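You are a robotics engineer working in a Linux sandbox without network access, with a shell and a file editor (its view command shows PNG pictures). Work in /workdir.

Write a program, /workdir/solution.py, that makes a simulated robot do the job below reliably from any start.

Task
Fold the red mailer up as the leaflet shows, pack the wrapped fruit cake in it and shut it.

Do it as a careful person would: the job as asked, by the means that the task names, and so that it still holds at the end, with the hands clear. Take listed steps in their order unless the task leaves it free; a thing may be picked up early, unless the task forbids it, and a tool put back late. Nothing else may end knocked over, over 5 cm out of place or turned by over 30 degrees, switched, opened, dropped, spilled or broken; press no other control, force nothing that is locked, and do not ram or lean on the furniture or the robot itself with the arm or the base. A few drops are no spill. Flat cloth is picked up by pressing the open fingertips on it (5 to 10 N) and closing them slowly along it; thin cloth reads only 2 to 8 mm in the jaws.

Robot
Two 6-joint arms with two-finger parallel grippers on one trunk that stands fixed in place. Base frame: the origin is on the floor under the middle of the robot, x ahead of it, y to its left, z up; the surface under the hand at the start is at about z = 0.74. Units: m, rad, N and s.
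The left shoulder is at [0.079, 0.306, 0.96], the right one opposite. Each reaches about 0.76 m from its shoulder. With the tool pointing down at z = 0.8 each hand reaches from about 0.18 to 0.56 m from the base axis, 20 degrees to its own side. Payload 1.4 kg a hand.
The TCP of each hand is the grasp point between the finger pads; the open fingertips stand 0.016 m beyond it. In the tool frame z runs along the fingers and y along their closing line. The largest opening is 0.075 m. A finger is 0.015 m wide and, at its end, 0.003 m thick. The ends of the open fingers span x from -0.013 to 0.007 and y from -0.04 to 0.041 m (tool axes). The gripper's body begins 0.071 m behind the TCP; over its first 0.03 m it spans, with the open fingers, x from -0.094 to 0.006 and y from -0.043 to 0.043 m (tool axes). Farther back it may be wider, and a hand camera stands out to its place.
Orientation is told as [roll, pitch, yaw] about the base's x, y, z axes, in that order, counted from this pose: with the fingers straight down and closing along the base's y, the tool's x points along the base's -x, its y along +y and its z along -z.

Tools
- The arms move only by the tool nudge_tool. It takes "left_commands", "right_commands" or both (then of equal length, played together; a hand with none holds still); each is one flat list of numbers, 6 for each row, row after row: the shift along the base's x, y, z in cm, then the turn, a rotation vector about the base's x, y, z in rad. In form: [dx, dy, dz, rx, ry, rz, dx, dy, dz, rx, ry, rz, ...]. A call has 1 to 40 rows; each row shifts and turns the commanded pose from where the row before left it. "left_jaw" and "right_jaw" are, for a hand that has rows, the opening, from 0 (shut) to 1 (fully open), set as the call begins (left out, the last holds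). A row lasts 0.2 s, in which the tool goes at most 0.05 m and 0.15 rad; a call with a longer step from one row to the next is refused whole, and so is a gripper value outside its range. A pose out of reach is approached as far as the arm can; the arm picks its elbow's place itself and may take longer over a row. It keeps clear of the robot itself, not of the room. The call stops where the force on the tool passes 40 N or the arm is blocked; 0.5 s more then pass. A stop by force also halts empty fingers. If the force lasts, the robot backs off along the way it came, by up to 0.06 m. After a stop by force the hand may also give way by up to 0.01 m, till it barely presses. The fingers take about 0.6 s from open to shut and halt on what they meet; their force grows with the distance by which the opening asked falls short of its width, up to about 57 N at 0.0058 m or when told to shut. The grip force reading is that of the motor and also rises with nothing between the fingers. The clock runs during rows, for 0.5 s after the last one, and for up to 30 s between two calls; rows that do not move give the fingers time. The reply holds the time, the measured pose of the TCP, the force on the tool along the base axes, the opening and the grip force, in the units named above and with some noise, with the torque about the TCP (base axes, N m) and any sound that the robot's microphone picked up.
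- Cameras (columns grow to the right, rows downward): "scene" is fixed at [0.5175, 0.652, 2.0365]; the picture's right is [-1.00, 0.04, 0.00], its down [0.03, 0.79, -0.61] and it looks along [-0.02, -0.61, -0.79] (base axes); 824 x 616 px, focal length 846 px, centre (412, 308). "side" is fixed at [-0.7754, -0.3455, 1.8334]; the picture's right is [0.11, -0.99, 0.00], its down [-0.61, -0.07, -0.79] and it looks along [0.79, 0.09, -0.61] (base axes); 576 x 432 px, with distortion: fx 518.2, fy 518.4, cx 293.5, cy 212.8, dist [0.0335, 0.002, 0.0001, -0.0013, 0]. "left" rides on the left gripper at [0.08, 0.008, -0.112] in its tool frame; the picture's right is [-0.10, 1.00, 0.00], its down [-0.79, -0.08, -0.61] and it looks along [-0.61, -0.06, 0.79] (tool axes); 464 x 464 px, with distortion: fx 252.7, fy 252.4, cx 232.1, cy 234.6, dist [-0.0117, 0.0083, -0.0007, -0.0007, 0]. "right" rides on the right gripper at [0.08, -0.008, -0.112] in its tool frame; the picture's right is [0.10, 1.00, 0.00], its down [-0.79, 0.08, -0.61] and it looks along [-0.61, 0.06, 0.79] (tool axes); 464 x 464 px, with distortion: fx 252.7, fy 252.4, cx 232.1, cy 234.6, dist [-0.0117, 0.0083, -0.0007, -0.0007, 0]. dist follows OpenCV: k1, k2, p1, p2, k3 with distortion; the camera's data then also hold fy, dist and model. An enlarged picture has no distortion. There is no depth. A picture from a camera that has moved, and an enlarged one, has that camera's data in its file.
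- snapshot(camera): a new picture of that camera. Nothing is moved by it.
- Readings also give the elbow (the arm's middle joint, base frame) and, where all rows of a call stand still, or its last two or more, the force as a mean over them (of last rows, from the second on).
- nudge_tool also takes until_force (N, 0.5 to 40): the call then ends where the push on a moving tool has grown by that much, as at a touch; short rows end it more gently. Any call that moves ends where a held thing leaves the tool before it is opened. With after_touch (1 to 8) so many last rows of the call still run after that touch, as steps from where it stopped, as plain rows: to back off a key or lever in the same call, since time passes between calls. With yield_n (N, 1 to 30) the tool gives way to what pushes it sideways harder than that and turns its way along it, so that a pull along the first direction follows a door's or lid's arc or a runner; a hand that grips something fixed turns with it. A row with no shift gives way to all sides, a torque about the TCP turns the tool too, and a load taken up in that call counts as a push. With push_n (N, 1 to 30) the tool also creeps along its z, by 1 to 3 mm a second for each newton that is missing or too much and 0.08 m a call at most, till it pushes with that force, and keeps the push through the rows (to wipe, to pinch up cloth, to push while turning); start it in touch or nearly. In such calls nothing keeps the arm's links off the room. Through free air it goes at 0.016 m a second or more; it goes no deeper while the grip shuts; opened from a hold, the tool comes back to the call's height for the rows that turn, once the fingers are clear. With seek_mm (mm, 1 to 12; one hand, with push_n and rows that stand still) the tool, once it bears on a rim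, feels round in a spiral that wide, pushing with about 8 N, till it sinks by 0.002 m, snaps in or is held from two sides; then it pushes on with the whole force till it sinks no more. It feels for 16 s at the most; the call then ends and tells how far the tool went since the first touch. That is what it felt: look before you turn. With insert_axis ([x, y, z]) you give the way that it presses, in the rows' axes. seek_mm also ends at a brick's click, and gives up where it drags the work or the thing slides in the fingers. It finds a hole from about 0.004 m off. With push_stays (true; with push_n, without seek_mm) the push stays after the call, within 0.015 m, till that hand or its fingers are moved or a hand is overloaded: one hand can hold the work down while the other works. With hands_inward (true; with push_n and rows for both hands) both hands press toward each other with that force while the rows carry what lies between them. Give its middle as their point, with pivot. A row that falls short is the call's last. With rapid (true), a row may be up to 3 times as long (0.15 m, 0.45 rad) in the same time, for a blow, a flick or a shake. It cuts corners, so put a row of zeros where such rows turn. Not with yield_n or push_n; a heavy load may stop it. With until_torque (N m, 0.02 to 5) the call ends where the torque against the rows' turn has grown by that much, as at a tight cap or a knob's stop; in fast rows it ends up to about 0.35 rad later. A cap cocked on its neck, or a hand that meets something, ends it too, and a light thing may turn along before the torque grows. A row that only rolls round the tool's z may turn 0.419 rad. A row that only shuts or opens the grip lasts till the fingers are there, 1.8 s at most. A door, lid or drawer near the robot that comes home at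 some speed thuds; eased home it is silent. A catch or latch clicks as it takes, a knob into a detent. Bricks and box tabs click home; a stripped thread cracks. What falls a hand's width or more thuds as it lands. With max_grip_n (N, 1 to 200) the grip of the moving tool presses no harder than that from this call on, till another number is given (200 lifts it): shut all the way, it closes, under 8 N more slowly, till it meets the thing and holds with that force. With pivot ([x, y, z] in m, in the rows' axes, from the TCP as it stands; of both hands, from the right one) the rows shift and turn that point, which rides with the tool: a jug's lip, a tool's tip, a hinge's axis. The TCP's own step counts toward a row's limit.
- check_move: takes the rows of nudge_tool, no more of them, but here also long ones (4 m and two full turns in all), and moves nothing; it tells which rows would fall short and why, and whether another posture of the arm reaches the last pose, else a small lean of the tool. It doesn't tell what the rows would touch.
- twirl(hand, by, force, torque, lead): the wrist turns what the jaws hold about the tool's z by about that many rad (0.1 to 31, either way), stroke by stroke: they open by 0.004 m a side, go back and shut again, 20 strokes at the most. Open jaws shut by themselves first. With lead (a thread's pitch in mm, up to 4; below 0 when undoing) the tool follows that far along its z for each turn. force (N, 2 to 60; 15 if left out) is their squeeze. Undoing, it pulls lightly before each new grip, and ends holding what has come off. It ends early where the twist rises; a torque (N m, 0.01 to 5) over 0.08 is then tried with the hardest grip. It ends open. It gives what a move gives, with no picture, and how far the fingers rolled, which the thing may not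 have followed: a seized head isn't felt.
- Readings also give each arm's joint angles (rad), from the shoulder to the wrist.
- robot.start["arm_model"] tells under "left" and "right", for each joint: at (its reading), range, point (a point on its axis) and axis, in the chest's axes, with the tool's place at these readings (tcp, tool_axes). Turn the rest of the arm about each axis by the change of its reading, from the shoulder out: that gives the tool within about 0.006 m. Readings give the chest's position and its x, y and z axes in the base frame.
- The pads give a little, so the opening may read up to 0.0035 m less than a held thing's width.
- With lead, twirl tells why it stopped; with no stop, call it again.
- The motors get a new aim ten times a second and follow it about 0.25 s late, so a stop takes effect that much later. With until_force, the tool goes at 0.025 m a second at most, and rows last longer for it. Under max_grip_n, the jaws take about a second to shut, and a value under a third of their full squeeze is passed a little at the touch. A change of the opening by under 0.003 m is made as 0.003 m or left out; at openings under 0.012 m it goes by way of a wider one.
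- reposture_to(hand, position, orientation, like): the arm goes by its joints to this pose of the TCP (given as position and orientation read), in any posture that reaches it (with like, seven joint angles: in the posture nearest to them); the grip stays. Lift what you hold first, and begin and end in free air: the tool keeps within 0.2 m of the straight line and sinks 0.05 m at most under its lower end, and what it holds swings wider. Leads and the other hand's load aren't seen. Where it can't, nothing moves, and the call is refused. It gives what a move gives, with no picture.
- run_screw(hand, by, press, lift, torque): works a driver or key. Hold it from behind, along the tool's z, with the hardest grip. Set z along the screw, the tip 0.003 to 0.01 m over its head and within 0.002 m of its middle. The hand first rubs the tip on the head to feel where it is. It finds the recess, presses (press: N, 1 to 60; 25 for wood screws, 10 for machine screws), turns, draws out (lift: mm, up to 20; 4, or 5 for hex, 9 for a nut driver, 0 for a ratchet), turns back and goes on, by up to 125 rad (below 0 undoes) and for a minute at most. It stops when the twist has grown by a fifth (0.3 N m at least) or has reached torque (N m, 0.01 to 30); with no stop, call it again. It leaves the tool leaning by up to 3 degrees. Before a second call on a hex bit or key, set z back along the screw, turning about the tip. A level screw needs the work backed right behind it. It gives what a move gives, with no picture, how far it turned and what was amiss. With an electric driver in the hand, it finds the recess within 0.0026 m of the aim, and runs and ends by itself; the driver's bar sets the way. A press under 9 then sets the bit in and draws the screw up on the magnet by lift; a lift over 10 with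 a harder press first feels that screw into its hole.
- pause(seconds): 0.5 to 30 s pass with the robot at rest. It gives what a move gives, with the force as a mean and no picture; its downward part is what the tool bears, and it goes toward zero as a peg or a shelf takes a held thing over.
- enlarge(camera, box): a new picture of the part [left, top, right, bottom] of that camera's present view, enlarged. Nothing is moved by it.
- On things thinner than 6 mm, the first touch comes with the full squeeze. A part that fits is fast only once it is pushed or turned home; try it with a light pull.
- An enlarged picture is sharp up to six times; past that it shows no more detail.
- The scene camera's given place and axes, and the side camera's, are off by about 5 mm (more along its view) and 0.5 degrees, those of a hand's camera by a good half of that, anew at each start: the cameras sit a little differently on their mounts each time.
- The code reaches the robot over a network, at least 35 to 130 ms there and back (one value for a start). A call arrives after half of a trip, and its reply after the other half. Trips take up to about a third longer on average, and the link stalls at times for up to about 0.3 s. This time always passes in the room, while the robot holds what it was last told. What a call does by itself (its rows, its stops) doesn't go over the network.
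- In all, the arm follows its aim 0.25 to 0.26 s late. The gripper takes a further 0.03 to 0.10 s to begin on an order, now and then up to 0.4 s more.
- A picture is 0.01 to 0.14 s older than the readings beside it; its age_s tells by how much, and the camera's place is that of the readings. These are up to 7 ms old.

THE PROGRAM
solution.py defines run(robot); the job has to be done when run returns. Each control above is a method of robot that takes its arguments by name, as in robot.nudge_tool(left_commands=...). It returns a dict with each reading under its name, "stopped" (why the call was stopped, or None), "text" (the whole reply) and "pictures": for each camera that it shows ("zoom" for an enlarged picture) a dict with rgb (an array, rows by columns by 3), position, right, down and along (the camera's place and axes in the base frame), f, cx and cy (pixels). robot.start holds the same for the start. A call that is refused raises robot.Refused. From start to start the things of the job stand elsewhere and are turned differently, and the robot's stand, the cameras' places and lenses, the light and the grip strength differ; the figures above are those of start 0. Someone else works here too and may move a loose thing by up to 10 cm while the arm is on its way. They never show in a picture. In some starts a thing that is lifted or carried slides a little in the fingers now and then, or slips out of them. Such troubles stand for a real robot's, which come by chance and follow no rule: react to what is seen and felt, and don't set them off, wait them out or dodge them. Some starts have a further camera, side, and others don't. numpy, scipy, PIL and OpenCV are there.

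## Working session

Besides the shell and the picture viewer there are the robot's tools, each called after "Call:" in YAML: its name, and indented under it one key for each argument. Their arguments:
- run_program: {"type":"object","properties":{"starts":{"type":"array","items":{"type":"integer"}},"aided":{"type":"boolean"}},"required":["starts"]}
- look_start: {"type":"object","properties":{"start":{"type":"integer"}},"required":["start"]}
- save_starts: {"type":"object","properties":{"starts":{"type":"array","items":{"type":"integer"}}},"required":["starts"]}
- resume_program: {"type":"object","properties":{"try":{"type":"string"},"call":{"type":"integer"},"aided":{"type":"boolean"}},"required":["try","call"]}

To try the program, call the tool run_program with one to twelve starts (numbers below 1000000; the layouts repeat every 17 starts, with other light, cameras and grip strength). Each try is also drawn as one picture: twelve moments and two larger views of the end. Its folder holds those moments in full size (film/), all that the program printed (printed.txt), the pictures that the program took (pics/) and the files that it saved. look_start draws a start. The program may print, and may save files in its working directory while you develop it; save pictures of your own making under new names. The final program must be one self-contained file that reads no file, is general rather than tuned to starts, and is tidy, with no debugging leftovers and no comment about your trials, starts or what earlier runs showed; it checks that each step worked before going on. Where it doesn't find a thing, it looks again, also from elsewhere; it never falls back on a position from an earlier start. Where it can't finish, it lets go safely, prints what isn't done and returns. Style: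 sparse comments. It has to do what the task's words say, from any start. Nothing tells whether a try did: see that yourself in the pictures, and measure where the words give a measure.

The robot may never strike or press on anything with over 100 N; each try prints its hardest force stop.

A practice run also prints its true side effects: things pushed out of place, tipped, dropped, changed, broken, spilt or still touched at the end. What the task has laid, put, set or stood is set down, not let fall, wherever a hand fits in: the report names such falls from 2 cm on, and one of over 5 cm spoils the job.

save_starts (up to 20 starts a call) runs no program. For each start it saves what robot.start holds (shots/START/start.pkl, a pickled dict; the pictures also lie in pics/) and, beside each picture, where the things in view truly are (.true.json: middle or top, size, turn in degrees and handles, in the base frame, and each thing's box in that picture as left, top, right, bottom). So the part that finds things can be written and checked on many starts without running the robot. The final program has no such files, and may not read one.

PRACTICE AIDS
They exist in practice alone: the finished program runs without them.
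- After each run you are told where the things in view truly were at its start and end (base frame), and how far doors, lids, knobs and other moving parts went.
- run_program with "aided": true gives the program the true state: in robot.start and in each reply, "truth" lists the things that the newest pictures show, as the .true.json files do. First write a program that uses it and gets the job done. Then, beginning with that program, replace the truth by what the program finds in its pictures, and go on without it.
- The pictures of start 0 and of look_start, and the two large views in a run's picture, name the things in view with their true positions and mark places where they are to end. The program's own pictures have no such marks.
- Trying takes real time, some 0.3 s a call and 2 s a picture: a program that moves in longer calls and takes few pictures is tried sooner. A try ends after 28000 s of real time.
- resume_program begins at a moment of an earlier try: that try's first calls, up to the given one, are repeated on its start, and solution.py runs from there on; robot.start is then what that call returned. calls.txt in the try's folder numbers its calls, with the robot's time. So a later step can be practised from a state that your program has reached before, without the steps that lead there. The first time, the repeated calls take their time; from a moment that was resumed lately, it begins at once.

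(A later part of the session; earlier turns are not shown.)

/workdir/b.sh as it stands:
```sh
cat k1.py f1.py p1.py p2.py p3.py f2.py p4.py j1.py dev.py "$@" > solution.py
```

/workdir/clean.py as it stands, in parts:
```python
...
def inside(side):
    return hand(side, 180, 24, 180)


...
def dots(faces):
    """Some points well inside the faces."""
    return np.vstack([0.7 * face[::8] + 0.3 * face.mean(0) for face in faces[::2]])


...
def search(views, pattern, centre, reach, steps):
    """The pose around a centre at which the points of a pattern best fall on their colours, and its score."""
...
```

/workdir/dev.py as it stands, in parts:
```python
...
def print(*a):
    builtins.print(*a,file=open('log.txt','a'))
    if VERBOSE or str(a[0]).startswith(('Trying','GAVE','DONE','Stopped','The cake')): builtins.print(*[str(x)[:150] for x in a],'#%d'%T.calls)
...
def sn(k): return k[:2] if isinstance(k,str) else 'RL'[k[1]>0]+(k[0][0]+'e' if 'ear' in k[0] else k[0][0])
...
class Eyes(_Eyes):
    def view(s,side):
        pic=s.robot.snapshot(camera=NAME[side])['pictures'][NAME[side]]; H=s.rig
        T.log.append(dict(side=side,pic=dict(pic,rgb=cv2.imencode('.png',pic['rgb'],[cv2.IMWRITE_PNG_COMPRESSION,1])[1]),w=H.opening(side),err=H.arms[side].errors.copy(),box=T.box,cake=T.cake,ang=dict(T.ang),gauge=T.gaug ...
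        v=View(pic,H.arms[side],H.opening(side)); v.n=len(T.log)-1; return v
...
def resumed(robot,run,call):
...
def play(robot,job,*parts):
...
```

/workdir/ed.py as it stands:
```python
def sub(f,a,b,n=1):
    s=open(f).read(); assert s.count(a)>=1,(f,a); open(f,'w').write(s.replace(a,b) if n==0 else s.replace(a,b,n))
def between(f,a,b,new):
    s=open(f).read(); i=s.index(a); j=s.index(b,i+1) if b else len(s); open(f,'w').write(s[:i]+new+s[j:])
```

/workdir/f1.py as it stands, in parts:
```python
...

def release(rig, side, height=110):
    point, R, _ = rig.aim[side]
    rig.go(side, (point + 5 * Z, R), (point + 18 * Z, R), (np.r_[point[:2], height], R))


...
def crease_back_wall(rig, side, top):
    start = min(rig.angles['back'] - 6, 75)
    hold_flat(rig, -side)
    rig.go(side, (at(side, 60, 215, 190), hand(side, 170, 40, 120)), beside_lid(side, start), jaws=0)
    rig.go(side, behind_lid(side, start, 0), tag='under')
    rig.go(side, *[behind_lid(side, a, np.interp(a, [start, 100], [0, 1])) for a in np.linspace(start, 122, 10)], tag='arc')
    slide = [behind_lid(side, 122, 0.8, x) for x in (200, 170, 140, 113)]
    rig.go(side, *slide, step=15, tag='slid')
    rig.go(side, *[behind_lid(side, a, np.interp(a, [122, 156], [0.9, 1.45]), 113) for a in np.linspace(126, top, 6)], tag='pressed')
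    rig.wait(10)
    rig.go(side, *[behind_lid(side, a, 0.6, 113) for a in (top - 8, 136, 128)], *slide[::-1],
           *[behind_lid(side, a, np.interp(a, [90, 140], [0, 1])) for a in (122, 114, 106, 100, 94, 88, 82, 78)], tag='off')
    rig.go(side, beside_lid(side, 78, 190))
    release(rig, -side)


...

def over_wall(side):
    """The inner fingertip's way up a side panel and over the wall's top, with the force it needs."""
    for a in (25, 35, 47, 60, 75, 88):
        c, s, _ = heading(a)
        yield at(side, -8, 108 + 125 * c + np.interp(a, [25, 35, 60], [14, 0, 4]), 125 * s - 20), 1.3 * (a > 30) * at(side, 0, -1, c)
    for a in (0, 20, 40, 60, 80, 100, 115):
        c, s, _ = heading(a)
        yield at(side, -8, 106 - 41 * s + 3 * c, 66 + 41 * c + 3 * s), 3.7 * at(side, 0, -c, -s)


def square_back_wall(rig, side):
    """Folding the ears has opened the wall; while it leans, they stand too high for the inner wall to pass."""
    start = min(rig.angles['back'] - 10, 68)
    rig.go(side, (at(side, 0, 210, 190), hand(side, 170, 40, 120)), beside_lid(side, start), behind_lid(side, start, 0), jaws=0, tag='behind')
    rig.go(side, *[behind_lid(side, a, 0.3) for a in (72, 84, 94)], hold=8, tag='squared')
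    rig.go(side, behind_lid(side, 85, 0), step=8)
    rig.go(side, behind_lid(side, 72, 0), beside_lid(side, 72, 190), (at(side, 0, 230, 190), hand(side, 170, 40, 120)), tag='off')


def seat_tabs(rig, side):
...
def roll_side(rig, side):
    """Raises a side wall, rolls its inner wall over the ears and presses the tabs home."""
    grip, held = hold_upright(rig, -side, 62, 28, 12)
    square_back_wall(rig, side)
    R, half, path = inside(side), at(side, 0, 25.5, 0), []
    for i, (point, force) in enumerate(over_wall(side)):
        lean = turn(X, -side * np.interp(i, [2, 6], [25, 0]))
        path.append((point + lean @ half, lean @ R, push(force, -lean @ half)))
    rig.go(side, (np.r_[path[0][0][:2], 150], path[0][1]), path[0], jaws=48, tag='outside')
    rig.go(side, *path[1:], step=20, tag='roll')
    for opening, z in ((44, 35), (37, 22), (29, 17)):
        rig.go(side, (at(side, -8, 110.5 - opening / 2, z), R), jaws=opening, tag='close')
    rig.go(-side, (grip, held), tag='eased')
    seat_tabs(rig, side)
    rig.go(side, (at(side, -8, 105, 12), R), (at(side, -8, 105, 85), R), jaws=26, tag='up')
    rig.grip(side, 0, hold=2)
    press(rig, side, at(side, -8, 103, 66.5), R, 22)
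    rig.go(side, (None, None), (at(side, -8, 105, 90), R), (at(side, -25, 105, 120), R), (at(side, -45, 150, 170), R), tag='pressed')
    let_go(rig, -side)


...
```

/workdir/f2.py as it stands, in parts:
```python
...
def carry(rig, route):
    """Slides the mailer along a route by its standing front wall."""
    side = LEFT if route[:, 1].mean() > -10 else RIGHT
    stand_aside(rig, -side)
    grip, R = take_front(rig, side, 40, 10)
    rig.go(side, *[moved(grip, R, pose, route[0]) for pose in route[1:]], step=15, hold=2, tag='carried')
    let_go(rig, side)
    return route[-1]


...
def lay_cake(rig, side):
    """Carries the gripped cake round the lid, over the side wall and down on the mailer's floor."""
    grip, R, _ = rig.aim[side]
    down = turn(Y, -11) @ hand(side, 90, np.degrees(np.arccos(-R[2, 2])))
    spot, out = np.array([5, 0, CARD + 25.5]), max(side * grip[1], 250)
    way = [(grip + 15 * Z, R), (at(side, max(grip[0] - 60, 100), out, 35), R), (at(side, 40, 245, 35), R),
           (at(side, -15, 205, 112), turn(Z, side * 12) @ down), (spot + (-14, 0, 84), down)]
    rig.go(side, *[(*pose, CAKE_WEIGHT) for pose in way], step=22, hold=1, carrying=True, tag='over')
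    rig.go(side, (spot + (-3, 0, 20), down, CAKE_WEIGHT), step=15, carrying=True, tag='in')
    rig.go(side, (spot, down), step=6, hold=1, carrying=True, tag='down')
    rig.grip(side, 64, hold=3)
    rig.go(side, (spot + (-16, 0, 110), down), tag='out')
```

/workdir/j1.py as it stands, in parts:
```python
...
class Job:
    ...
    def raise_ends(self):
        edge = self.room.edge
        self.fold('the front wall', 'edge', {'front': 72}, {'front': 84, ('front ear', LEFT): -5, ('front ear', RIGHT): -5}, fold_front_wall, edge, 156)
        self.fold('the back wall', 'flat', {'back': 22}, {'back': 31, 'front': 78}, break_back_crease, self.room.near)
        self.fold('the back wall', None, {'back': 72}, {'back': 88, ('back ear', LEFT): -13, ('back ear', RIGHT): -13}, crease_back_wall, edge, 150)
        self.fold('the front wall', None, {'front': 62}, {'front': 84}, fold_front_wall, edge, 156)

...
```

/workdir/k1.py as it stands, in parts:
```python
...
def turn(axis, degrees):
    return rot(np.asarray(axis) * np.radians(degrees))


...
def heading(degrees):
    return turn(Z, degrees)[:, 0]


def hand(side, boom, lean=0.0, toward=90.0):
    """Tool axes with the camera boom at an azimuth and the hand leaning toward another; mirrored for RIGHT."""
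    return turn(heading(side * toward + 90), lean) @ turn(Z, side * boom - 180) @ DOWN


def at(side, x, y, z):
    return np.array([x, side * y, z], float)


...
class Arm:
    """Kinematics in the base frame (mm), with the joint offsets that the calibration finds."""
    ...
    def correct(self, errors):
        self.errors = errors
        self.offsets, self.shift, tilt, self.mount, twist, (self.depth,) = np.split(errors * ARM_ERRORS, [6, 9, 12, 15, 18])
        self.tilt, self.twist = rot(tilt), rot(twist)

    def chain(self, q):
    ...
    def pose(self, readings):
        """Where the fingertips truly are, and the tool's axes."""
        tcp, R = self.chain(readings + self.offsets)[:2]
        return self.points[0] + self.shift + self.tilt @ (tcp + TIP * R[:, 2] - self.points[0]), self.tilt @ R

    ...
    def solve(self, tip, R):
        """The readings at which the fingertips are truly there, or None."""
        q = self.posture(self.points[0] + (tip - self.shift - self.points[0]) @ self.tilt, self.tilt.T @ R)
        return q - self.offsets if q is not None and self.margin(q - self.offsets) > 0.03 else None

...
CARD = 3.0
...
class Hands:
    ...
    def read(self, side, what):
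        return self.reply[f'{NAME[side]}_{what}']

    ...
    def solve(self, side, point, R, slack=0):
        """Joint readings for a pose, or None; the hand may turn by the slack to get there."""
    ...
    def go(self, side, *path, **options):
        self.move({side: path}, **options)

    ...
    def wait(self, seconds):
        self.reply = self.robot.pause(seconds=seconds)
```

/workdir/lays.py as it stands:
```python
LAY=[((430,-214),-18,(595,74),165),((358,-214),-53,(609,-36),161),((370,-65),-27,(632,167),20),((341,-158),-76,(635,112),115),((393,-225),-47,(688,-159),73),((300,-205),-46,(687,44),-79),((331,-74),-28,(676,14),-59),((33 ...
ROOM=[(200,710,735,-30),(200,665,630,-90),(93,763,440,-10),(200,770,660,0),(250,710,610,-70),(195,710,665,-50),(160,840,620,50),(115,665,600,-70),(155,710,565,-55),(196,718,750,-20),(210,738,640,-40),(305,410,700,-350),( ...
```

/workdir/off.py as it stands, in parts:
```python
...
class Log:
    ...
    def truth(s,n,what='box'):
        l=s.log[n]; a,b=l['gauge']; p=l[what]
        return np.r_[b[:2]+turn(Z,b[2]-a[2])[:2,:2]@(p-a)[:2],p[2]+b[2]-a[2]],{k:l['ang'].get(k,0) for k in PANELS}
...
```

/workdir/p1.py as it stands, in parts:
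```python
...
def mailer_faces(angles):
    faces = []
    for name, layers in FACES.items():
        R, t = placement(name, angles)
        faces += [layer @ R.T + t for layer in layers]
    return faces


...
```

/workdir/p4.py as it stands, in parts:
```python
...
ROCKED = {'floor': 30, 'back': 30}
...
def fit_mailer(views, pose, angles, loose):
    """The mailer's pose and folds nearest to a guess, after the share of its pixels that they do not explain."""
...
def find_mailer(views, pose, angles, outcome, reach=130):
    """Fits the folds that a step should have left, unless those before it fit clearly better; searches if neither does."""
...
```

```bash
cd /workdir; cat dry.py; cat off.py | head -60; cat mk.py; ls runs/090_start99/film
```

```text
"""dry run of the whole job with ideal arms and make-believe perception: python3 dry.py LAYOUT"""
import sys,pickle,io,contextlib
for f in 'k1 f1 p1 p2 p3 f2 p4 j1'.split(): exec(open(f+'.py').read().replace("raise Trouble('a finger slid off the card')",'pass'))
from lays import *
src=open('syn.py').read(); exec(src[src.index('def frame'):src.index('def cloud')])
np.set_printoptions(precision=0,suppress=True,linewidth=200)
class Fake:
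    def __init__(s,i):
        s.start=pickle.load(open(f'shots/{i}/start.pkl','rb')); s.arm={k:Arm(s.start,k) for k in SIDES}; s.n=0; s.t=0; s.width=3
        s.r={k:v for k,v in s.start.items() if k not in('pictures','arm_model')}; s.r.update(text='click, click',stopped=None); s.pts=[]
    def nudge_tool(s,**k):
        s.n+=1
        for h in SIDES:
            n=NAME[h]; rows=np.reshape(k.get(n+'_commands',[]),(-1,6)); assert len(rows)<=40
            p=np.array(s.r[n+'_position'])*1000; R=Rotation.from_euler('xyz',s.r[n+'_orientation']).as_matrix()@DOWN; q=None
            for w in rows:
                assert np.linalg.norm(w[:3])<=5 and np.linalg.norm(w[3:])<=.15
                p,R=p+w[:3]*10,rot(w[3:])@R; q=s.arm[h].posture(p+TIP*R[:,2],R)
                if q is None or s.arm[h].margin(q)<0: print('  BEYOND',n,s.n,p,None if q is None else '%.1f'%np.degrees(s.arm[h].margin(q)))
            s.r[n+'_position']=p/1000; s.r[n+'_orientation']=Rotation.from_matrix(R@DOWN).as_euler('xyz')
            if q is not None: j=np.zeros(7); j[JOINTS]=q; s.r[n+'_joint angles']=j
            if n+'_jaw' in k: s.r[n+'_opening']=max(k[n+'_jaw']*.075,.055 if k['max_grip_n']==5 else .003)
        s.t+=.5+.2*max(len(k.get(NAME[h]+'_commands',[])) for h in SIDES)/6; return dict(s.r)
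    def pause(s,seconds): s.t+=seconds; return dict(s.r)
Hands.say=lambda *a:None
st=lambda *a:None
_move=Hands.move
Hands.move=lambda s,paths,tag=None,**k:_move(s,paths,**k)
SEED=0
def dry(i):
    global find_cake,find_mailer,table_votes,Room
    J=np.random.default_rng(SEED).normal(size=8)*(SEED>0); L0=LAY[i]; LAY[i]=(tuple(L0[0]+J[:2]*8),L0[1]+J[2]*2,tuple(L0[2]+J[3:5]*(50 if SEED>=100 else 8)),L0[3]+J[5]*(20 if SEED>=100 else 3)); R0=ROOM[i]; ROOM[i]=(R0[0]+J[:2]@frame(i)[0][:2]*8+J[6]*4,R0[1],R0[2]+J[7]*15,R0[3]); room,pose,cake=synth(i); LAY[i]=L0; ROOM[i]=R0; R=Fake(i); job=Job(R); E=job.eyes
    E.view=lambda side:None
    def survey(): E.overview(); E.poses=[pose]; E.circle(laid(50*X,pose))
    E.survey=survey; E.sight=lambda v:len(v); job.map_room=lambda:setattr(job,'room',room)
    find_cake=lambda v,c,r:(cake if job.cake is None else job.cake).copy()
    find_mailer=lambda v,p,a,o:(0,p,{**a,**o}); job.holds_cake=lambda:job.rig.opening(1)==64 or job.rig.opening(-1)==64
    t=job.try_to
    def try_to(action,*a,**k):
        t(action,*a,**k); n=action.__name__
        if n in('park_cake','pack_cake') and not job.packed: print(' cake',job.cake,end='')
        if n=='slide': print(' box',job.pose,end='')
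    job.try_to=try_to
    global drag_hold
    if 'c' in sys.argv:
        _go=job.rig.move
        def mv(paths,tag=None,**k):
            if tag=='dragged':
                for s,path in paths.items():
                    o=[]
                    for p,Rr,w in (path[0],path[-1]):
                        a=job.rig.arms[s]; q=job.rig.solve(s,p,Rr,18); d=lambda F:(a.chain(q+a.give(q,np.r_[F,0,0,0]))[0]+16*a.chain(q+a.give(q,np.r_[F,0,0,0]))[1][:,2]-a.chain(q)[0]-16*a.chain(q)[1][:,2])[2]
                        o+=['%s k%.1f c%.2f'%(p[:2],1/d(Z),d(Z-.6*unit(w*(1,1,0)))/d(Z))]
                    print('\n   ',NAME[s],*o,end='')
            _go(paths,**k)
        job.rig.move=mv
    _F=FETCHES; _lay=lay_cake
    def lay(rig,side):
        g=rig.go
        def go(side,*path,**k):
            if k.get('tag')=='over': print(' LAY',side,'depth',np.array([room.depth((rig.origin+rig.axes@p[0])[:2]) for p in path]),end='')
            if not rig.reaches(side,*[p for p in path if p[1] is not None]): print(' SLACK',k.get('tag'),[int(rig.reaches(side,p)) for p in path],np.degrees(np.arccos(-path[0][1][2,2])).round(),[np.degrees(rig.solve(side,*p[:2],18)) for p in path[-2:]],end='')
            g(side,*path,**k)
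        rig.go=go; _lay(rig,side); del rig.go
    globals()['lay_cake']=lay
    def hook(ways,fetch):
        def done(rig,side,path):
            fetch(rig,side,path); n=ways.__name__; print(' '+n,path[1][0],end='')
            if n=='draws': job.cake=job.cake+np.r_[(turn(Z,job.cake[2])@(path[-1][0]-path[0][0]))[:2],0]; return
            s=np.sign([path[1][0][0],path[-1][0][1]]); d=(-12,41,24) if n=='rakes' else (-35,12,13)
            job.cake=job.cake+np.r_[turn(Z,job.cake[2])[:2,:2]@(s*d[:2]),d[2]*s.prod()]
        return ways,done
    globals()['FETCHES']=[hook(*f) for f in _F]
    print(i,end=':')
    try:
        for part in (job.set_out, job.raise_ends, job.turn_in_ears, job.lock_sides, job.pack, job.shut): part()
        print(' DONE calls',R.n,'t %.0f'%R.t)
    except Trouble as e: print(' GAVE UP',e)
    globals()['FETCHES']=_F; globals()['lay_cake']=_lay
for i in sys.argv[1:]:
    if i[0]=='s': SEED=int(i[1:])
    elif i!='c': dry(int(i))
import pickle,time,sys,glob,copy
for f in 'k1 f1 p1 p2 p3 f2 p4'.split(): exec(open(f+'.py').read())
np.set_printoptions(precision=1,suppress=True,linewidth=200)
def sn(k): return k[:2] if isinstance(k,str) else 'RL'[k[1]>0]+(k[0][0]+'e' if 'ear' in k[0] else k[0][0])
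class Log:
    def __init__(s,run):
        s.st,s.log,s.marks=pickle.load(open(glob.glob(f'runs/{run}*/log.pkl')[0],'rb')); s.looks=[m for m in s.marks if m[0]=='mailer']; s.cakes=[m for m in s.marks if m[0]=='cake']
    def view(s,n):
        l=s.log[n]; a=Arm(s.st,l['side']); a.correct(l['err']); return View(dict(l['pic'],rgb=cv2.imdecode(l['pic']['rgb'],1)),a,l['w'])
    def truth(s,n,what='box'):
        l=s.log[n]; a,b=l['gauge']; p=l[what]
        return np.r_[b[:2]+turn(Z,b[2]-a[2])[:2,:2]@(p-a)[:2],p[2]+b[2]-a[2]],{k:l['ang'].get(k,0) for k in PANELS}
def faces_at(pose,ang): return [laid(f,pose) for f in mailer_faces(ang)]
def show(v,faces=None,crop=False,r=2):
    im=np.clip(v.colours()[...,::-1],0,255).astype('u1').copy(); im[v.hidden]=im[v.hidden]*0.6+(90,0,0)
    if faces is not None:
        P=v.project(np.vstack(faces)[v.contour(faces)])
        for p in P: cv2.circle(im,(int(p[0]*4),int(p[1]*4)),r*4,(0,255,0),-1,cv2.LINE_AA,2)
        if crop:
            c=np.clip(P,0,927); m=(c.min(0)+c.max(0))/2; h=min(464,int(np.ptp(c,axis=0).max()/2+20)); m=np.clip(m,h,928-h).astype(int); im=im[m[1]-h:m[1]+h,m[0]-h:m[0]+h]
    return im
def sheet(ims,cols=4,w=380):
    ims=[cv2.resize(i,(w,int(w*i.shape[0]/i.shape[1])),interpolation=cv2.INTER_AREA) for i in ims]
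    while len(ims)%cols: ims.append(ims[0]*0)
    cv2.imwrite('v/m.png',np.vstack([np.hstack(ims[k:k+cols]) for k in range(0,len(ims),cols)]))
import re
s=''.join(open(f+'.py').read() for f in 'k1 f1 p1 p2 p3 f2 p4 j1'.split())
s=re.sub(r", tag=(?:'[^']*'|str\(way\))",'',s)
s=re.sub(r"; rig\.say\([^\n;]*\)",'',s); s=s.replace('; st(rig, side)','')
s=re.sub(r"\n *(sight_blank\.info|calibrate\.left) = [^\n]*",'',s)
assert not re.search(r"tag=|\bst\(|\.say\(|open\(",s)
open('clean.py','w').write(s); compile(s,'clean','exec'); print(len(s.split('\n')),'lines; longest',max(map(len,s.split('\n'))))
00_0s.png
01_53s.png
02_106s.png
03_153s.png
04_243s.png
05_392s.png
06_600s.png
07_782s.png
08_964s.png
09_1129s.png
10_1388s.png
11_1654s.png
```

```bash
cd /workdir; cat > t49.py <<'E'
exec(open('off.py').read())
import re
for d in sorted(glob.glob('runs/08[0-9]*/log.txt')+glob.glob('runs/090*/log.txt')):
    t=open(d).read()
    if '> pack_cake' not in t or '   down ' not in t: continue
    try: L=Log(d.split('/')[1])
    except Exception as e: continue
    ms=list(re.finditer(r'> pack_cake #(\d+)[^\n]*\n((?:   [^\n]*\n)*)',t))
    for m in ms:
        if '   down ' not in m.group(2): continue
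        S=[x[2] for x in L.marks if x[0]=='state' and x[1]==int(m.group(1))][-1]
        line=[l for l in m.group(2).split('\n') if l.startswith('   down')][0]; side=1 if line.split()[1][0]=='l' else -1
        tilt=re.findall(r'cake\[[^\]]*\]/(\d+)',m.group(2))
        a=Arm(L.st,side); a.correct(S['err'][side]); pose=S['pose']; A=turn(Z,pose[2]); o=np.r_[pose[:2],740]
        out=[]
        for lean in (26,36):
            down=turn(Y,-11)@hand(side,90,lean); q=a.solve(o+A@np.array([2,0,48.5]),A@down)
            if q is None: out.append(None); continue
            P=(a.chain(q+a.offsets)[2]-o)@A; out.append(np.round(P[[2,3,4]]*(1,side,1)).astype(int).tolist())
        print(d.split('/')[1],side,pose.round(),out[0],re.findall(r'up to (\d+) N',m.group(2)))
E
python3 t49.py
```

```text
080_start15 1 [405.  29.  -1.] [[-220, 176, 446], [-57, 57, 294], [-3, 18, 243]] []
080_start16 1 [403.   1.   2.] [[-210, 199, 440], [-56, 63, 293], [-6, 18, 243]] []
080_start18 1 [406. -79.   3.] [[-194, 240, 410], [-54, 67, 292], [-10, 14, 244]] []
080_start20 1 [398. -47.  -3.] [[-219, 202, 425], [-57, 59, 294], [-6, 15, 244]] []
080_start24 -1 [401. -36.   2.] [[-222, 168, 448], [-57, 55, 294], [-2, 18, 242]] []
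080_start28 1 [414. -14.   4.] [[-206, 212, 432], [-55, 64, 294], [-7, 16, 245]] []
085_start45 1 [408.  -8.   3.] [[-208, 207, 436], [-56, 63, 295], [-6, 17, 245]] []
085_start47 1 [405.  13.   0.] [[-216, 187, 442], [-57, 59, 293], [-5, 18, 242]] []
085_start49 1 [401.  36.   2.] [[-214, 181, 449], [-57, 58, 295], [-4, 17, 244]] []
085_start55 1 [ 426. -106.    3.] [[-204, 249, 386], [-54, 68, 294], [-10, 15, 246]] []
085_start65 1 [441.  66.   4.] [[-227, 170, 442], [-58, 55, 295], [-3, 18, 243]] ['5']
089_start56 1 [403. -57.   2.] [[-203, 225, 420], [-56, 62, 296], [-10, 11, 248]] []
089_start57 1 [401.  -4.   1.] [[-210, 201, 439], [-56, 63, 294], [-6, 18, 244]] []
089_start59 1 [404.   5.   1.] [[-211, 194, 440], [-56, 61, 292], [-5, 17, 242]] []
089_start63 -1 [435.  55.  -4.] [[-208, 230, 406], [-55, 65, 293], [-8, 15, 244]] []
089_start72 1 [ 419. -109.    5.] [[-192, 258, 389], [-53, 70, 295], [-12, 14, 247]] []
089_start82 1 [426.  62.   5.] [[-219, 177, 447], [-57, 57, 295], [-4, 18, 244]] []
090_start34 1 [417. -79. -19.] [[-266, 151, 398], [-57, 53, 295], [0, 26, 240]] ['6', '9']
090_start43 1 [416. -76. -20.] [[-266, 145, 399], [-56, 51, 295], [1, 26, 240]] ['4', '10']
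090_start53 1 [416.  29. -16.] [[-254, 111, 437], [-55, 47, 296], [3, 29, 238]] ['7', '13']
090_start80 -1 [440.  46.   7.] [[-246, 182, 406], [-57, 57, 295], [-2, 20, 242]] []
090_start99 1 [439.  38. -22.] [[-265, 75, 426], [-50, 42, 298], [6, 33, 237]] ['12', '15', '5']
```

View /workdir/runs/090_start99/film.png

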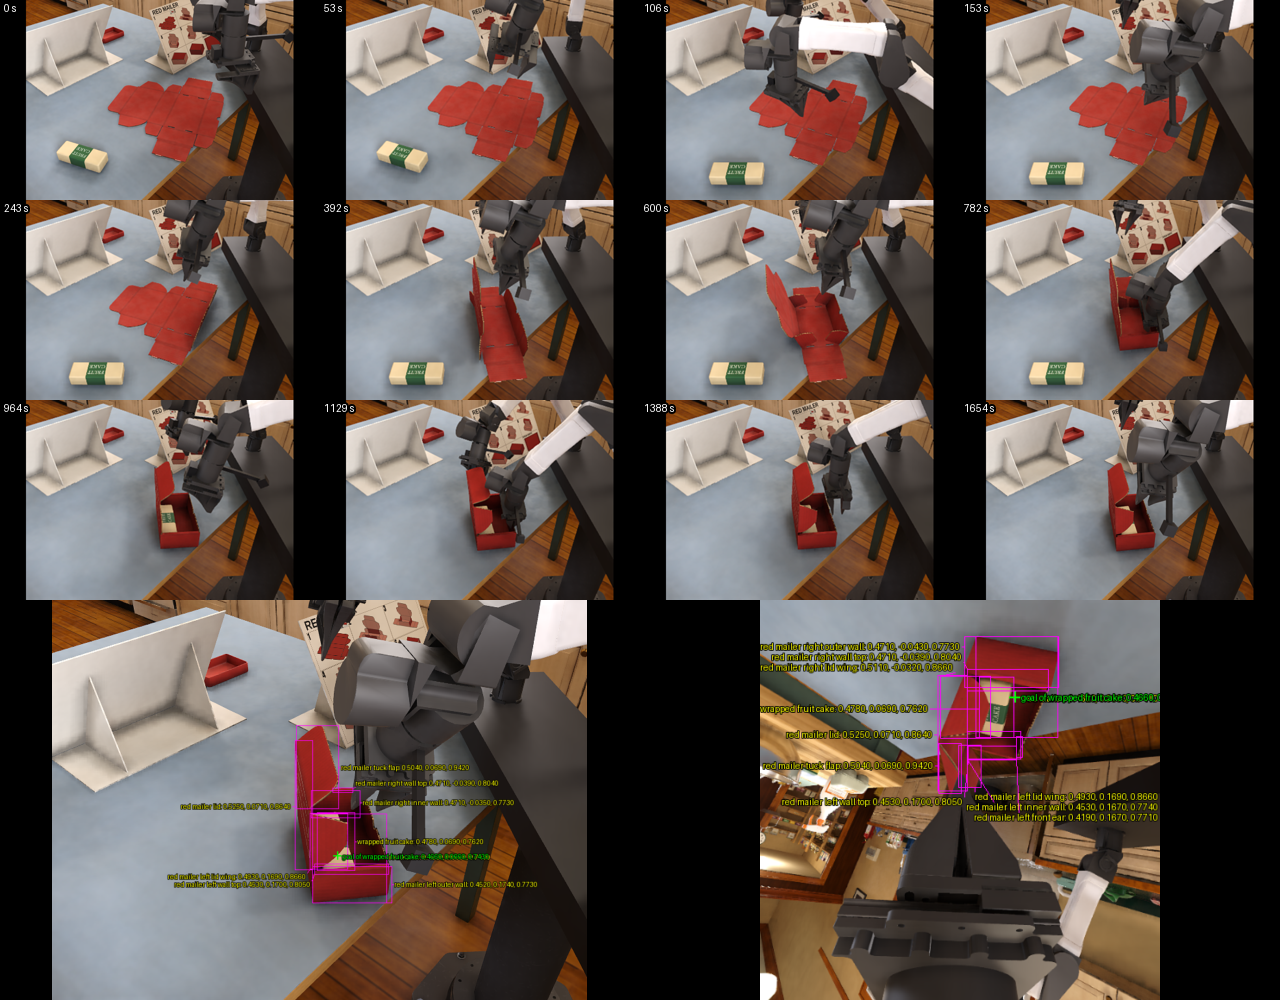

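```bash
cd /workdir; mkdir -p old/ctx15; cp k1.py f1.py p1.py p2.py p3.py f2.py p4.py j1.py dev.py old/ctx15/
cat > e.py <<'E'
from ed import *
sub('f2.py','turn(Y, -11) @ hand(side, 90, np.degrees','turn(Y, -15) @ hand(side, 90, np.degrees')
sub('f2.py','np.array([5, 0, CARD + 25.5])','np.array([0, 0, CARD + 27])')
sub('f2.py',"""step=15, hold=2, tag='carried')
""","""step=15, hold=2, tag='carried')
    point, R, _ = rig.aim[side]
    rig.go(side, (point + np.clip(point - rig.tip(side)[0], -10, 10) * (1, 1, 0), R), hold=1, tag='made up')
""")
sub('f1.py',"""def release(rig""",'''def bear_down(rig, side, force):
    """Presses deeper by what the reading lacks of a downward force."""
    for _ in range(2):
        point, R, wrench = rig.aim[side]
        rig.go(side, (point, R, wrench[:3] - np.clip(force - rig.read(side, 'ft_force')[2], 0, 10) * Z), hold=2, tag='borne')


def release(rig''')
sub('f1.py',"""tag='pressed')
    rig.wait(10)
    rig.go(side, *[behind_lid""","""tag='pressed')
    bear_down(rig, side, 19)
    rig.wait(10)
    rig.go(side, *[behind_lid""")
between('f1.py','def over_wall','def square_back_wall','''def over_wall(side):
    """The inner fingertip's way up a side panel and over the wall's top, with the hand's lean and the force it needs."""
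    for a, lean in zip((25, 35, 47, 60, 75, 88), (25, 25, 25, 19, 12, 6)):
        c, s, _ = heading(a)
        yield at(side, -8, 108 + 125 * c + np.interp(a, [25, 35, 60], [14, 0, 4]), 125 * s - 20), lean, 1.3 * (a > 30) * at(side, 0, -1, c)
    for a in (0, 20, 40, 60, 80, 100, 115):
        c, s, _ = heading(a)
        yield at(side, -8, 106 - 41 * s + 3 * c, 66 + 41 * c + 3 * s), 0, 3.7 * at(side, 0, -c, -s)


def over_sprung_wall(side, outer):
    """The same for a wall that has been rolled and has sprung back: the outer finger holds it up."""
    for a, lean, back in ((outer - 14, 52, 50), (outer - 14, 52, 0), (70, 44, 0), (90, 35, 0), (90, 18, 0), (90, 0, 0)):
        (c, s, _), (upright, aslant, _) = heading(a), heading(lean)
        tip = at(side, -8, 111 + 45 * c - 51 * upright + back * aslant, 45 * s + 51 * aslant + back * upright)
        yield tip, lean, np.interp(a, [outer, 90], [0, 3]) * at(side, 0, -1, 0)


''')
sub('f1.py',"""    for i, (point, force) in enumerate(over_wall(side)):
        lean = turn(X, -side * np.interp(i, [2, 6], [25, 0]))
""","""    sprung = rig.angles['rim', side] + rig.angles['inner', side] > 60
    for point, angle, force in over_sprung_wall(side, rig.angles['outer', side]) if sprung else over_wall(side):
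        lean = turn(X, -side * angle)
""")
sub('j1.py',"{'back': 72}, {'back': 88,","{'back': 85}, {'back': 88,")
E
cat ed.py; python3 e.py; sed -n '/^def over_wall/,/^def square/p' f1.py
cat > t50.py <<'E'
exec(open('off.py').read())
L=Log('090_start99')
for m in L.looks[-19:-12]:
    _,ns,pose,angles,outcome,p,a=m; V=[L.view(n) for n in ns]; tp,ta=L.truth(ns[-1])
    t=time.time(); b,p2,a2=fit_mailer(V,p,a,['lid','flap','front','back',('wing',1),('wing',-1)])
    print('%.4f'%fit_mailer(V,p,a,[])[0],'%.4f'%b,p2-tp,' '.join('%s=%d>%d(%d)'%(sn(k),a[k],a2[k],ta[k]) for k in ['lid','flap','front','back',('wing',1),('wing',-1)]),'%.1f'%(time.time()-t))
E
python3 t50.py
```

```text
def sub(f,a,b,n=1):
    s=open(f).read(); assert s.count(a)>=1,(f,a); open(f,'w').write(s.replace(a,b) if n==0 else s.replace(a,b,n))
def between(f,a,b,new):
    s=open(f).read(); i=s.index(a); j=s.index(b,i+1) if b else len(s); open(f,'w').write(s[:i]+new+s[j:])
def over_wall(side):
    """The inner fingertip's way up a side panel and over the wall's top, with the hand's lean and the force it needs."""
    for a, lean in zip((25, 35, 47, 60, 75, 88), (25, 25, 25, 19, 12, 6)):
        c, s, _ = heading(a)
        yield at(side, -8, 108 + 125 * c + np.interp(a, [25, 35, 60], [14, 0, 4]), 125 * s - 20), lean, 1.3 * (a > 30) * at(side, 0, -1, c)
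    for a in (0, 20, 40, 60, 80, 100, 115):
        c, s, _ = heading(a)
        yield at(side, -8, 106 - 41 * s + 3 * c, 66 + 41 * c + 3 * s), 0, 3.7 * at(side, 0, -c, -s)


def over_sprung_wall(side, outer):
    """The same for a wall that has been rolled and has sprung back: the outer finger holds it up."""
    for a, lean, back in ((outer - 14, 52, 50), (outer - 14, 52, 0), (70, 44, 0), (90, 35, 0), (90, 18, 0), (90, 0, 0)):
        (c, s, _), (upright, aslant, _) = heading(a), heading(lean)
        tip = at(side, -8, 111 + 45 * c - 51 * upright + back * aslant, 45 * s + 51 * aslant + back * upright)
        yield tip, lean, np.interp(a, [outer, 90], [0, 3]) * at(side, 0, -1, 0)


def square_back_wall(rig, side):
0.0162 0.0072 [ 1.3 -0.1 -0. ] li=0>-2(0) fl=5>49(51) fr=90>90(89) ba=90>91(89) Lw=1>0(0) Rw=-1>-3(0) 1.6
0.0127 0.0078 [ 1.   0.5 -0.3] li=0>1(0) fl=7>40(51) fr=92>92(90) ba=89>88(89) Lw=84>84(82) Rw=-1>-1(0) 1.6
0.0056 0.0004 [ 1.6  0.2 -0.6] li=2>2(0) fl=9>47(51) fr=92>92(90) ba=89>88(89) Lw=84>84(82) Rw=76>74(77) 1.6
0.0030 0.0003 [1.  0.6 0.1] li=3>3(2) fl=12>48(51) fr=91>91(89) ba=89>89(89) Lw=85>86(82) Rw=76>74(77) 1.6
0.0047 0.0007 [ 0.9  0.4 -0.8] li=2>1(0) fl=13>48(51) fr=92>92(90) ba=88>88(89) Lw=84>84(82) Rw=76>75(80) 1.6
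0.0032 0.0004 [ 1.2  0.6 -0.5] li=3>2(1) fl=17>48(51) fr=91>91(89) ba=88>88(89) Lw=85>86(82) Rw=77>76(80) 1.6
0.0041 0.0033 [ 2.  -0.  -0.4] li=1>1(0) fl=18>23(51) fr=92>92(89) ba=88>88(89) Lw=84>84(82) Rw=76>75(80) 1.7
```

```bash
cd /workdir; cat > e.py <<'E'
from ed import *
between('p4.py','def find_mailer','OVERVIEW =','''def find_mailer(views, pose, angles, outcome, reach=130):
    """Fits the folds that a step should have left, unless others fit clearly better; searches if none do."""
    def better(found, start, guess, loose):
        if found[0] < 0.001:
            return found
        rival = fit_mailer(views, start, guess, loose)
        return rival if rival[0] < 0.9 * found[0] - 0.001 else found

    def fitted(start):
        found = fit_mailer(views, start, {**angles, **outcome}, outcome)
        if outcome:
            found = better(found, start, angles, outcome)
        if angles['back'] < 50 < angles['front']:
            found = better(found, start, {**angles, **ROCKED}, [*outcome, *ROCKED])
        return better(found, *found[1:], ['front', 'back', 'lid', 'flap'])

    angles = {**angles, 'floor': 0}
    found = fitted(pose)
    if found[0] > 0.03:
        pattern = [('mailer', dots(mailer_faces({**angles, **outcome})))]
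        found = min(found, fitted(search(views, pattern, pose, (reach, reach, 40), (13, 13, 8))[0]), key=lambda one: one[0])
    return found


''')
E
python3 e.py
cat > t51.py <<'E'
exec(open('off.py').read())
import re
for d in sorted(glob.glob('runs/08[059]*/log.txt')+glob.glob('runs/090*/log.txt')):
    bad=[float(x) for x in re.findall(r'look #\d+ bad ([\d.]+)',open(d).read())]
    if not any(b>0.0015 for b in bad): continue
    L=Log(d.split('/')[1])
    for m,b0 in zip(L.looks,bad):
        if b0<0.0015: continue
        _,ns,pose,angles,outcome,p,a=m; V=[L.view(n) for n in ns]; tp,ta=L.truth(ns[-1])
        b,p2,a2=find_mailer(V,pose,angles,outcome)
        print(d.split('/')[1],L.log[ns[0]]['call'],b0,'%.4f'%b,(p2-p).round(1),' '.join('%s=%d>%d(%d)'%(sn(k),a[k],a2[k],ta[k]) for k in a if abs(a[k]-a2[k])>2),flush=True)
E
timeout 560 python3 t51.py
```

```text
080_start15 474 0.01 0.0096 [0. 0. 0.] 
080_start15 498 0.018 0.0177 [0. 0. 0.] 
080_start15 522 0.002 0.0023 [0. 0. 0.] 
080_start15 548 0.003 0.0032 [0. 0. 0.] 
080_start16 433 0.002 0.0016 [0. 0. 0.] 
080_start16 476 0.002 0.0017 [0. 0. 0.] 
080_start16 500 0.003 0.0032 [0. 0. 0.] 
080_start16 526 0.01 0.0100 [0. 0. 0.] 
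080_start16 550 0.016 0.0159 [0. 0. 0.] 
080_start16 574 0.002 0.0017 [0. 0. 0.] 
080_start16 600 0.003 0.0034 [0. 0. 0.] 
080_start18 255 0.002 0.0019 [0. 0. 0.] 
080_start18 277 0.002 0.0015 [0. 0. 0.] 
080_start18 474 0.01 0.0098 [0. 0. 0.] 
080_start18 498 0.017 0.0172 [0. 0. 0.] 
080_start20 44 0.002 0.0024 [0. 0. 0.] 
080_start20 432 0.002 0.0021 [0. 0. 0.] 
080_start20 496 0.009 0.0085 [0. 0. 0.] 
080_start20 520 0.017 0.0167 [0. 0. 0.] 
080_start24 485 0.003 0.0032 [0. 0. 0.] 
080_start24 511 0.026 0.0262 [0. 0. 0.] 
080_start24 535 0.018 0.0180 [0. 0. 0.] 
080_start24 559 0.003 0.0033 [0. 0. 0.] 
080_start24 585 0.002 0.0023 [0. 0. 0.] 
080_start28 518 0.007 0.0072 [0. 0. 0.] 
080_start28 542 0.015 0.0150 [0. 0. 0.] 
085_start45 520 0.007 0.0068 [0. 0. 0.] 
085_start45 544 0.016 0.0158 [0. 0. 0.] 
085_start45 617 0.002 0.0019 [0. 0. 0.] 
085_start47 473 0.003 0.0032 [0. 0. 0.] 
085_start47 499 0.012 0.0119 [0. 0. 0.] 
085_start47 523 0.018 0.0181 [0. 0. 0.] 
085_start47 547 0.004 0.0036 [0. 0. 0.] 
085_start47 573 0.007 0.0066 [0. 0. 0.] 
085_start49 494 0.011 0.0107 [0. 0. 0.] 
085_start49 518 0.018 0.0183 [0. 0. 0.] 
085_start49 542 0.003 0.0025 [0. 0. 0.] 
085_start49 568 0.003 0.0033 [0. 0. 0.] 
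085_start55 348 0.002 0.0020 [0. 0. 0.] 
085_start55 370 0.002 0.0020 [0. 0. 0.] 
085_start55 392 0.002 0.0020 [0. 0. 0.] 
085_start55 568 0.008 0.0082 [0. 0. 0.] 
085_start55 592 0.018 0.0178 [0. 0. 0.] 
085_start65 212 0.002 0.0022 [0. 0. 0.] 
085_start65 234 0.003 0.0026 [0. 0. 0.] 
085_start65 256 0.003 0.0027 [0. 0. 0.] 
085_start65 323 0.002 0.0017 [0. 0. 0.] 
085_start65 346 0.003 0.0028 [0. 0. 0.] 
085_start65 455 0.043 0.0435 [0. 0. 0.] 
085_start65 476 0.045 0.0447 [0. 0. 0.] 
085_start65 500 0.021 0.0211 [0. 0. 0.] 
085_start65 521 0.022 0.0223 [0. 0. 0.] 
085_start65 545 0.005 0.0048 [0. 0. 0.] 
085_start65 566 0.005 0.0048 [0. 0. 0.] 
085_start65 592 0.005 0.0047 [0. 0. 0.] 
089_start56 495 0.008 0.0075 [0. 0. 0.] 
089_start56 519 0.017 0.0168 [0. 0. 0.] 
089_start56 543 0.002 0.0017 [0. 0. 0.] 
089_start57 483 0.007 0.0065 [0. 0. 0.] 
089_start57 507 0.016 0.0165 [0. 0. 0.] 
089_start59 507 0.008 0.0079 [0. 0. 0.] 
089_start59 531 0.015 0.0152 [0. 0. 0.] 
089_start59 581 0.002 0.0016 [0. 0. 0.] 
089_start63 101 0.033 0.0333 [0. 0. 0.] 
089_start63 689 0.017 0.0166 [0. 0. 0.] 
089_start63 713 0.018 0.0180 [0. 0. 0.] 
089_start72 332 0.002 0.0017 [0. 0. 0.] 
089_start72 354 0.002 0.0016 [0. 0. 0.] 
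089_start72 532 0.01 0.0101 [0. 0. 0.] 
089_start72 556 0.018 0.0179 [0. 0. 0.] 
089_start82 348 0.002 0.0016 [0. 0. 0.] 
089_start82 455 0.01 0.0097 [0. 0. 0.] 
089_start82 479 0.015 0.0155 [0. 0. 0.] 
090_start34 496 0.009 0.0087 [0. 0. 0.] 
090_start34 517 0.026 0.0263 [0. 0. 0.] 
090_start34 541 0.017 0.0167 [0. 0. 0.] 
090_start43 256 0.002 0.0016 [0. 0. 0.] 
090_start43 278 0.002 0.0017 [0. 0. 0.] 
090_start43 300 0.002 0.0018 [0. 0. 0.] 
090_start43 322 0.002 0.0018 [0. 0. 0.] 
090_start43 368 0.002 0.0017 [0. 0. 0.] 
090_start43 481 0.002 0.0022 [0. 0. 0.] 
090_start43 505 0.013 0.0128 [0. 0. 0.] 
090_start43 526 0.027 0.0267 [0. 0. 0.] 
090_start43 550 0.016 0.0155 [0. 0. 0.] 
090_start43 574 0.002 0.0021 [0. 0. 0.] 
090_start53 256 0.002 0.0015 [0. 0. 0.] 
090_start53 368 0.002 0.0019 [0. 0. 0.] 
090_start53 498 0.011 0.0106 [0. 0. 0.] 
090_start53 519 0.016 0.0160 [0. 0. 0.] 
090_start53 543 0.018 0.0178 [0. 0. 0.] 
090_start53 593 0.002 0.0020 [0. 0. 0.] 
090_start58 541 0.004 0.0003 [ 0.  0. -0.] Lr=50>46(36) Li=66>62(61)
090_start80 99 0.034 0.0338 [0. 0. 0.] 
090_start80 532 0.025 0.0248 [0. 0. 0.] 
090_start80 556 0.017 0.0172 [0. 0. 0.] 
090_start80 606 0.002 0.0022 [0. 0. 0.] 
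090_start99 450 0.002 0.0021 [0. 0. 0.] 
090_start99 476 0.069 0.0693 [0. 0. 0.] 
090_start99 497 0.016 0.0072 [ 0. -0. -0.] fl=5>49(51)
090_start99 521 0.016 0.0078 [-0.1 -0.   0.1] fl=7>39(51)
090_start99 545 0.006 0.0004 [0. 0. 0.] fl=9>47(51)
090_start99 566 0.004 0.0003 [-0.   0.1  0. ] fl=12>48(51)
090_start99 590 0.005 0.0007 [-0. -0.  0.] fl=13>48(51)
090_start99 611 0.003 0.0004 [ 0. -0. -0.] fl=17>48(51)
090_start99 635 0.004 0.0042 [0. 0. 0.] 
090_start99 656 0.004 0.0004 [0.  0.3 0. ] li=0>3(2) fl=20>48(51)
090_start99 677 0.003 0.0004 [-0.   0.1  0. ] fl=21>49(51)
090_start99 698 0.003 0.0004 [-0.  0.  0.] fl=23>49(51)
090_start99 719 0.002 0.0004 [-0.   0.1  0. ] fl=25>49(51)
090_start99 740 0.002 0.0004 [-0.  0.  0.] fl=27>49(51)
090_start99 761 0.002 0.0004 [0. 0. 0.] fl=29>49(51)
```

```bash
cd /workdir; timeout 570 python3 dry.py 0 1 2 3 4 5 6 7 8 9 10 11 12 13 14 15 16 2>&1 | cut -c1-330
```

```text
0: cake [656. 134. 164.] box [371. -69. -28.] box [395. -54.   0.] box [413. -72. -20.] LAY 1 depth [170. 118.  77.  44. 131.] cake [656. 134. 164.] box [395. -54.   0.] DONE calls 452 t 1042
1: cake [656. 134. 164.] box [371. -69. -28.] box [395. -54.   0.] box [413. -72. -20.] LAY 1 depth [170. 118.  77.  44. 131.] cake [656. 134. 164.] box [395. -54.   0.] DONE calls 452 t 1043
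2: cake [656. 270.  -3.] box [374.  84. -26.] box [395.  54.   2.] box [410.  42. -12.] LAY 1 depth [182. 131.  69.  45. 157.] cake [656. 270.  -3.] box [395.  54.   2.] DONE calls 452 t 1042
3: cake [656. 134. 164.] box [371. -69. -28.] box [395. -54.   0.] box [413. -72. -20.] LAY 1 depth [170. 118.  77.  44. 131.] cake [656. 134. 164.] box [395. -54.   0.] DONE calls 452 t 1042
4: rakes [-42. -45.  31.] cake [ 652. -136.   49.] cake [600.  21.   9.] cake [680. 182. -11.] box [ 371. -141.  -28.] box [ 416. -102.    0.] box [ 434. -123.  -20.] LAY 1 depth [102.  78.  77.  44. 131.] cake [680. 182. -11.] box [ 416. -102.    0.] DONE calls 484 t 1110
5: rakes [-50.  45.  31.] cake [649.  24. -55.] cake [656. 142. -15.] box [377. -57. -26.] box [395. -48.   0.] box [410. -66. -20.] LAY 1 depth [170. 116.  76.  43. 131.] cake [656. 142. -15.] box [395. -48.   0.] DONE calls 468 t 1073
6: draws [-51.  -5.  31.] cake [602.  44. -59.] cake [656. 198. -10.] box [374. -12. -26.] box [395.   0.   0.] box [410. -18. -20.] LAY 1 depth [165. 113.  76.  43. 131.] cake [656. 198. -10.] box [395.   0.   0.] DONE calls 471 t 1072
7: cake [656. 166. 167.] box [360.   6. -42.] box [371.  51. -28.] box [392. -24.   0.] box [398. -33.  -4.] LAY 1 depth [232. 165.  60.  45. 180.] cake [656. 166. 167.] DONE calls 452 t 1045
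8: rakes [-42.  45.  31.] cake [568.  93. -69.] cake [656. 198. -10.] box [371.  -6. -28.] box [392.   0.   0.] box [410. -18. -18.] LAY 1 depth [170. 117.  73.  43. 137.] cake [656. 198. -10.] box [392.   0.   0.] DONE calls 468 t 1071
9: cake [664. 198. -10.] box [377. -60. -26.] box [395. -51.   0.] box [413. -69. -20.] LAY 1 depth [133.  93.  78.  45. 132.] cake [664. 198. -10.] box [395. -51.   0.] DONE calls 452 t 1042
10: box [377. -81. -26.] box [398. -66.   0.] box [416. -84. -20.] LAY 1 depth [164. 110.  76.  43. 131.] cake [666. 137.   6.] box [398. -66.   0.] DONE calls 436 t 1008
11: cake [656. 198. 170.] box [404.   0.   0.] LAY 1 depth [350. 290. 138.  83.  84.] cake [656. 198. 170.] DONE calls 404 t 958
12: rakes [-60.  39.  31.] cake [652.  -2. -72.] draws [-55.  -6.  34.] cake [579.  31. -72.] cake [672. 270.  -3.] box [371.  42. -28.] box [404.  72.  -2.] box [419.  54. -22.] LAY 1 depth [165. 115.  79.  44. 126.] cake [672. 270.  -3.] box [404.  72.  -2.] DONE calls 486 t 1105
13: cake [664. 278.  -2.] box [371.  87. -28.] box [392.  18.   0.] box [398.  12.  -6.] LAY 1 depth [184. 138.  61.  44. 174.] cake [664. 278.  -2.] DONE calls 436 t 1016
14: box [371.   6. -28.] draws [-53.  -2.  31.] cake [666. 214. -23.] cake [664. 262.  -4.] box [425.  66.  -6.] cake [680. 174. -11.] box [434.  51. -26.] LAY 1 depth [213. 146.  84.  45. 112.] cake [680. 174. -11.] box [425.  66.  -6.] DONE calls 487 t 1109
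15: cake [664. 254. 176.] box [371.  87. -28.] box [392.  33.   0.] box [401.  21.  -8.] LAY 1 depth [201. 153.  65.  45. 169.] cake [664. 254. 176.] box [392.  33.   0.] DONE calls 452 t 1042
16: cake [656. 198. -10.] box [374.  72. -26.] box [392.   0.   0.] box [398.  -6.  -6.] LAY 1 depth [224. 165.  63.  45. 175.] cake [656. 198. -10.] DONE calls 436 t 1016
```

```bash
cd /workdir; cat > x6.py <<'E'


VERBOSE=True
def run(robot):
    t=robot.start['t']
    if abs(t-881)<8:
        job = resumed(robot,'090_start99',459)
        play(robot, job, job.pack, job.shut)
    elif abs(t-450)<8:
        job = resumed(robot,'090_start58',266)
        play(robot, job, job.raise_ends)
    else:
        job = resumed(robot,'090_start53',377)
        global seat_tabs
        real=seat_tabs
        def fake(rig,side):
            global seat_tabs
            seat_tabs=real
            rig.go(side, (at(side, -8, 104, 19), inside(side)), jaws=22, hold=4, tag='no squeeze')
        seat_tabs=fake
        play(robot, job, job.lock_sides)
E
sh b.sh x6.py
```

```text
(no output)
```

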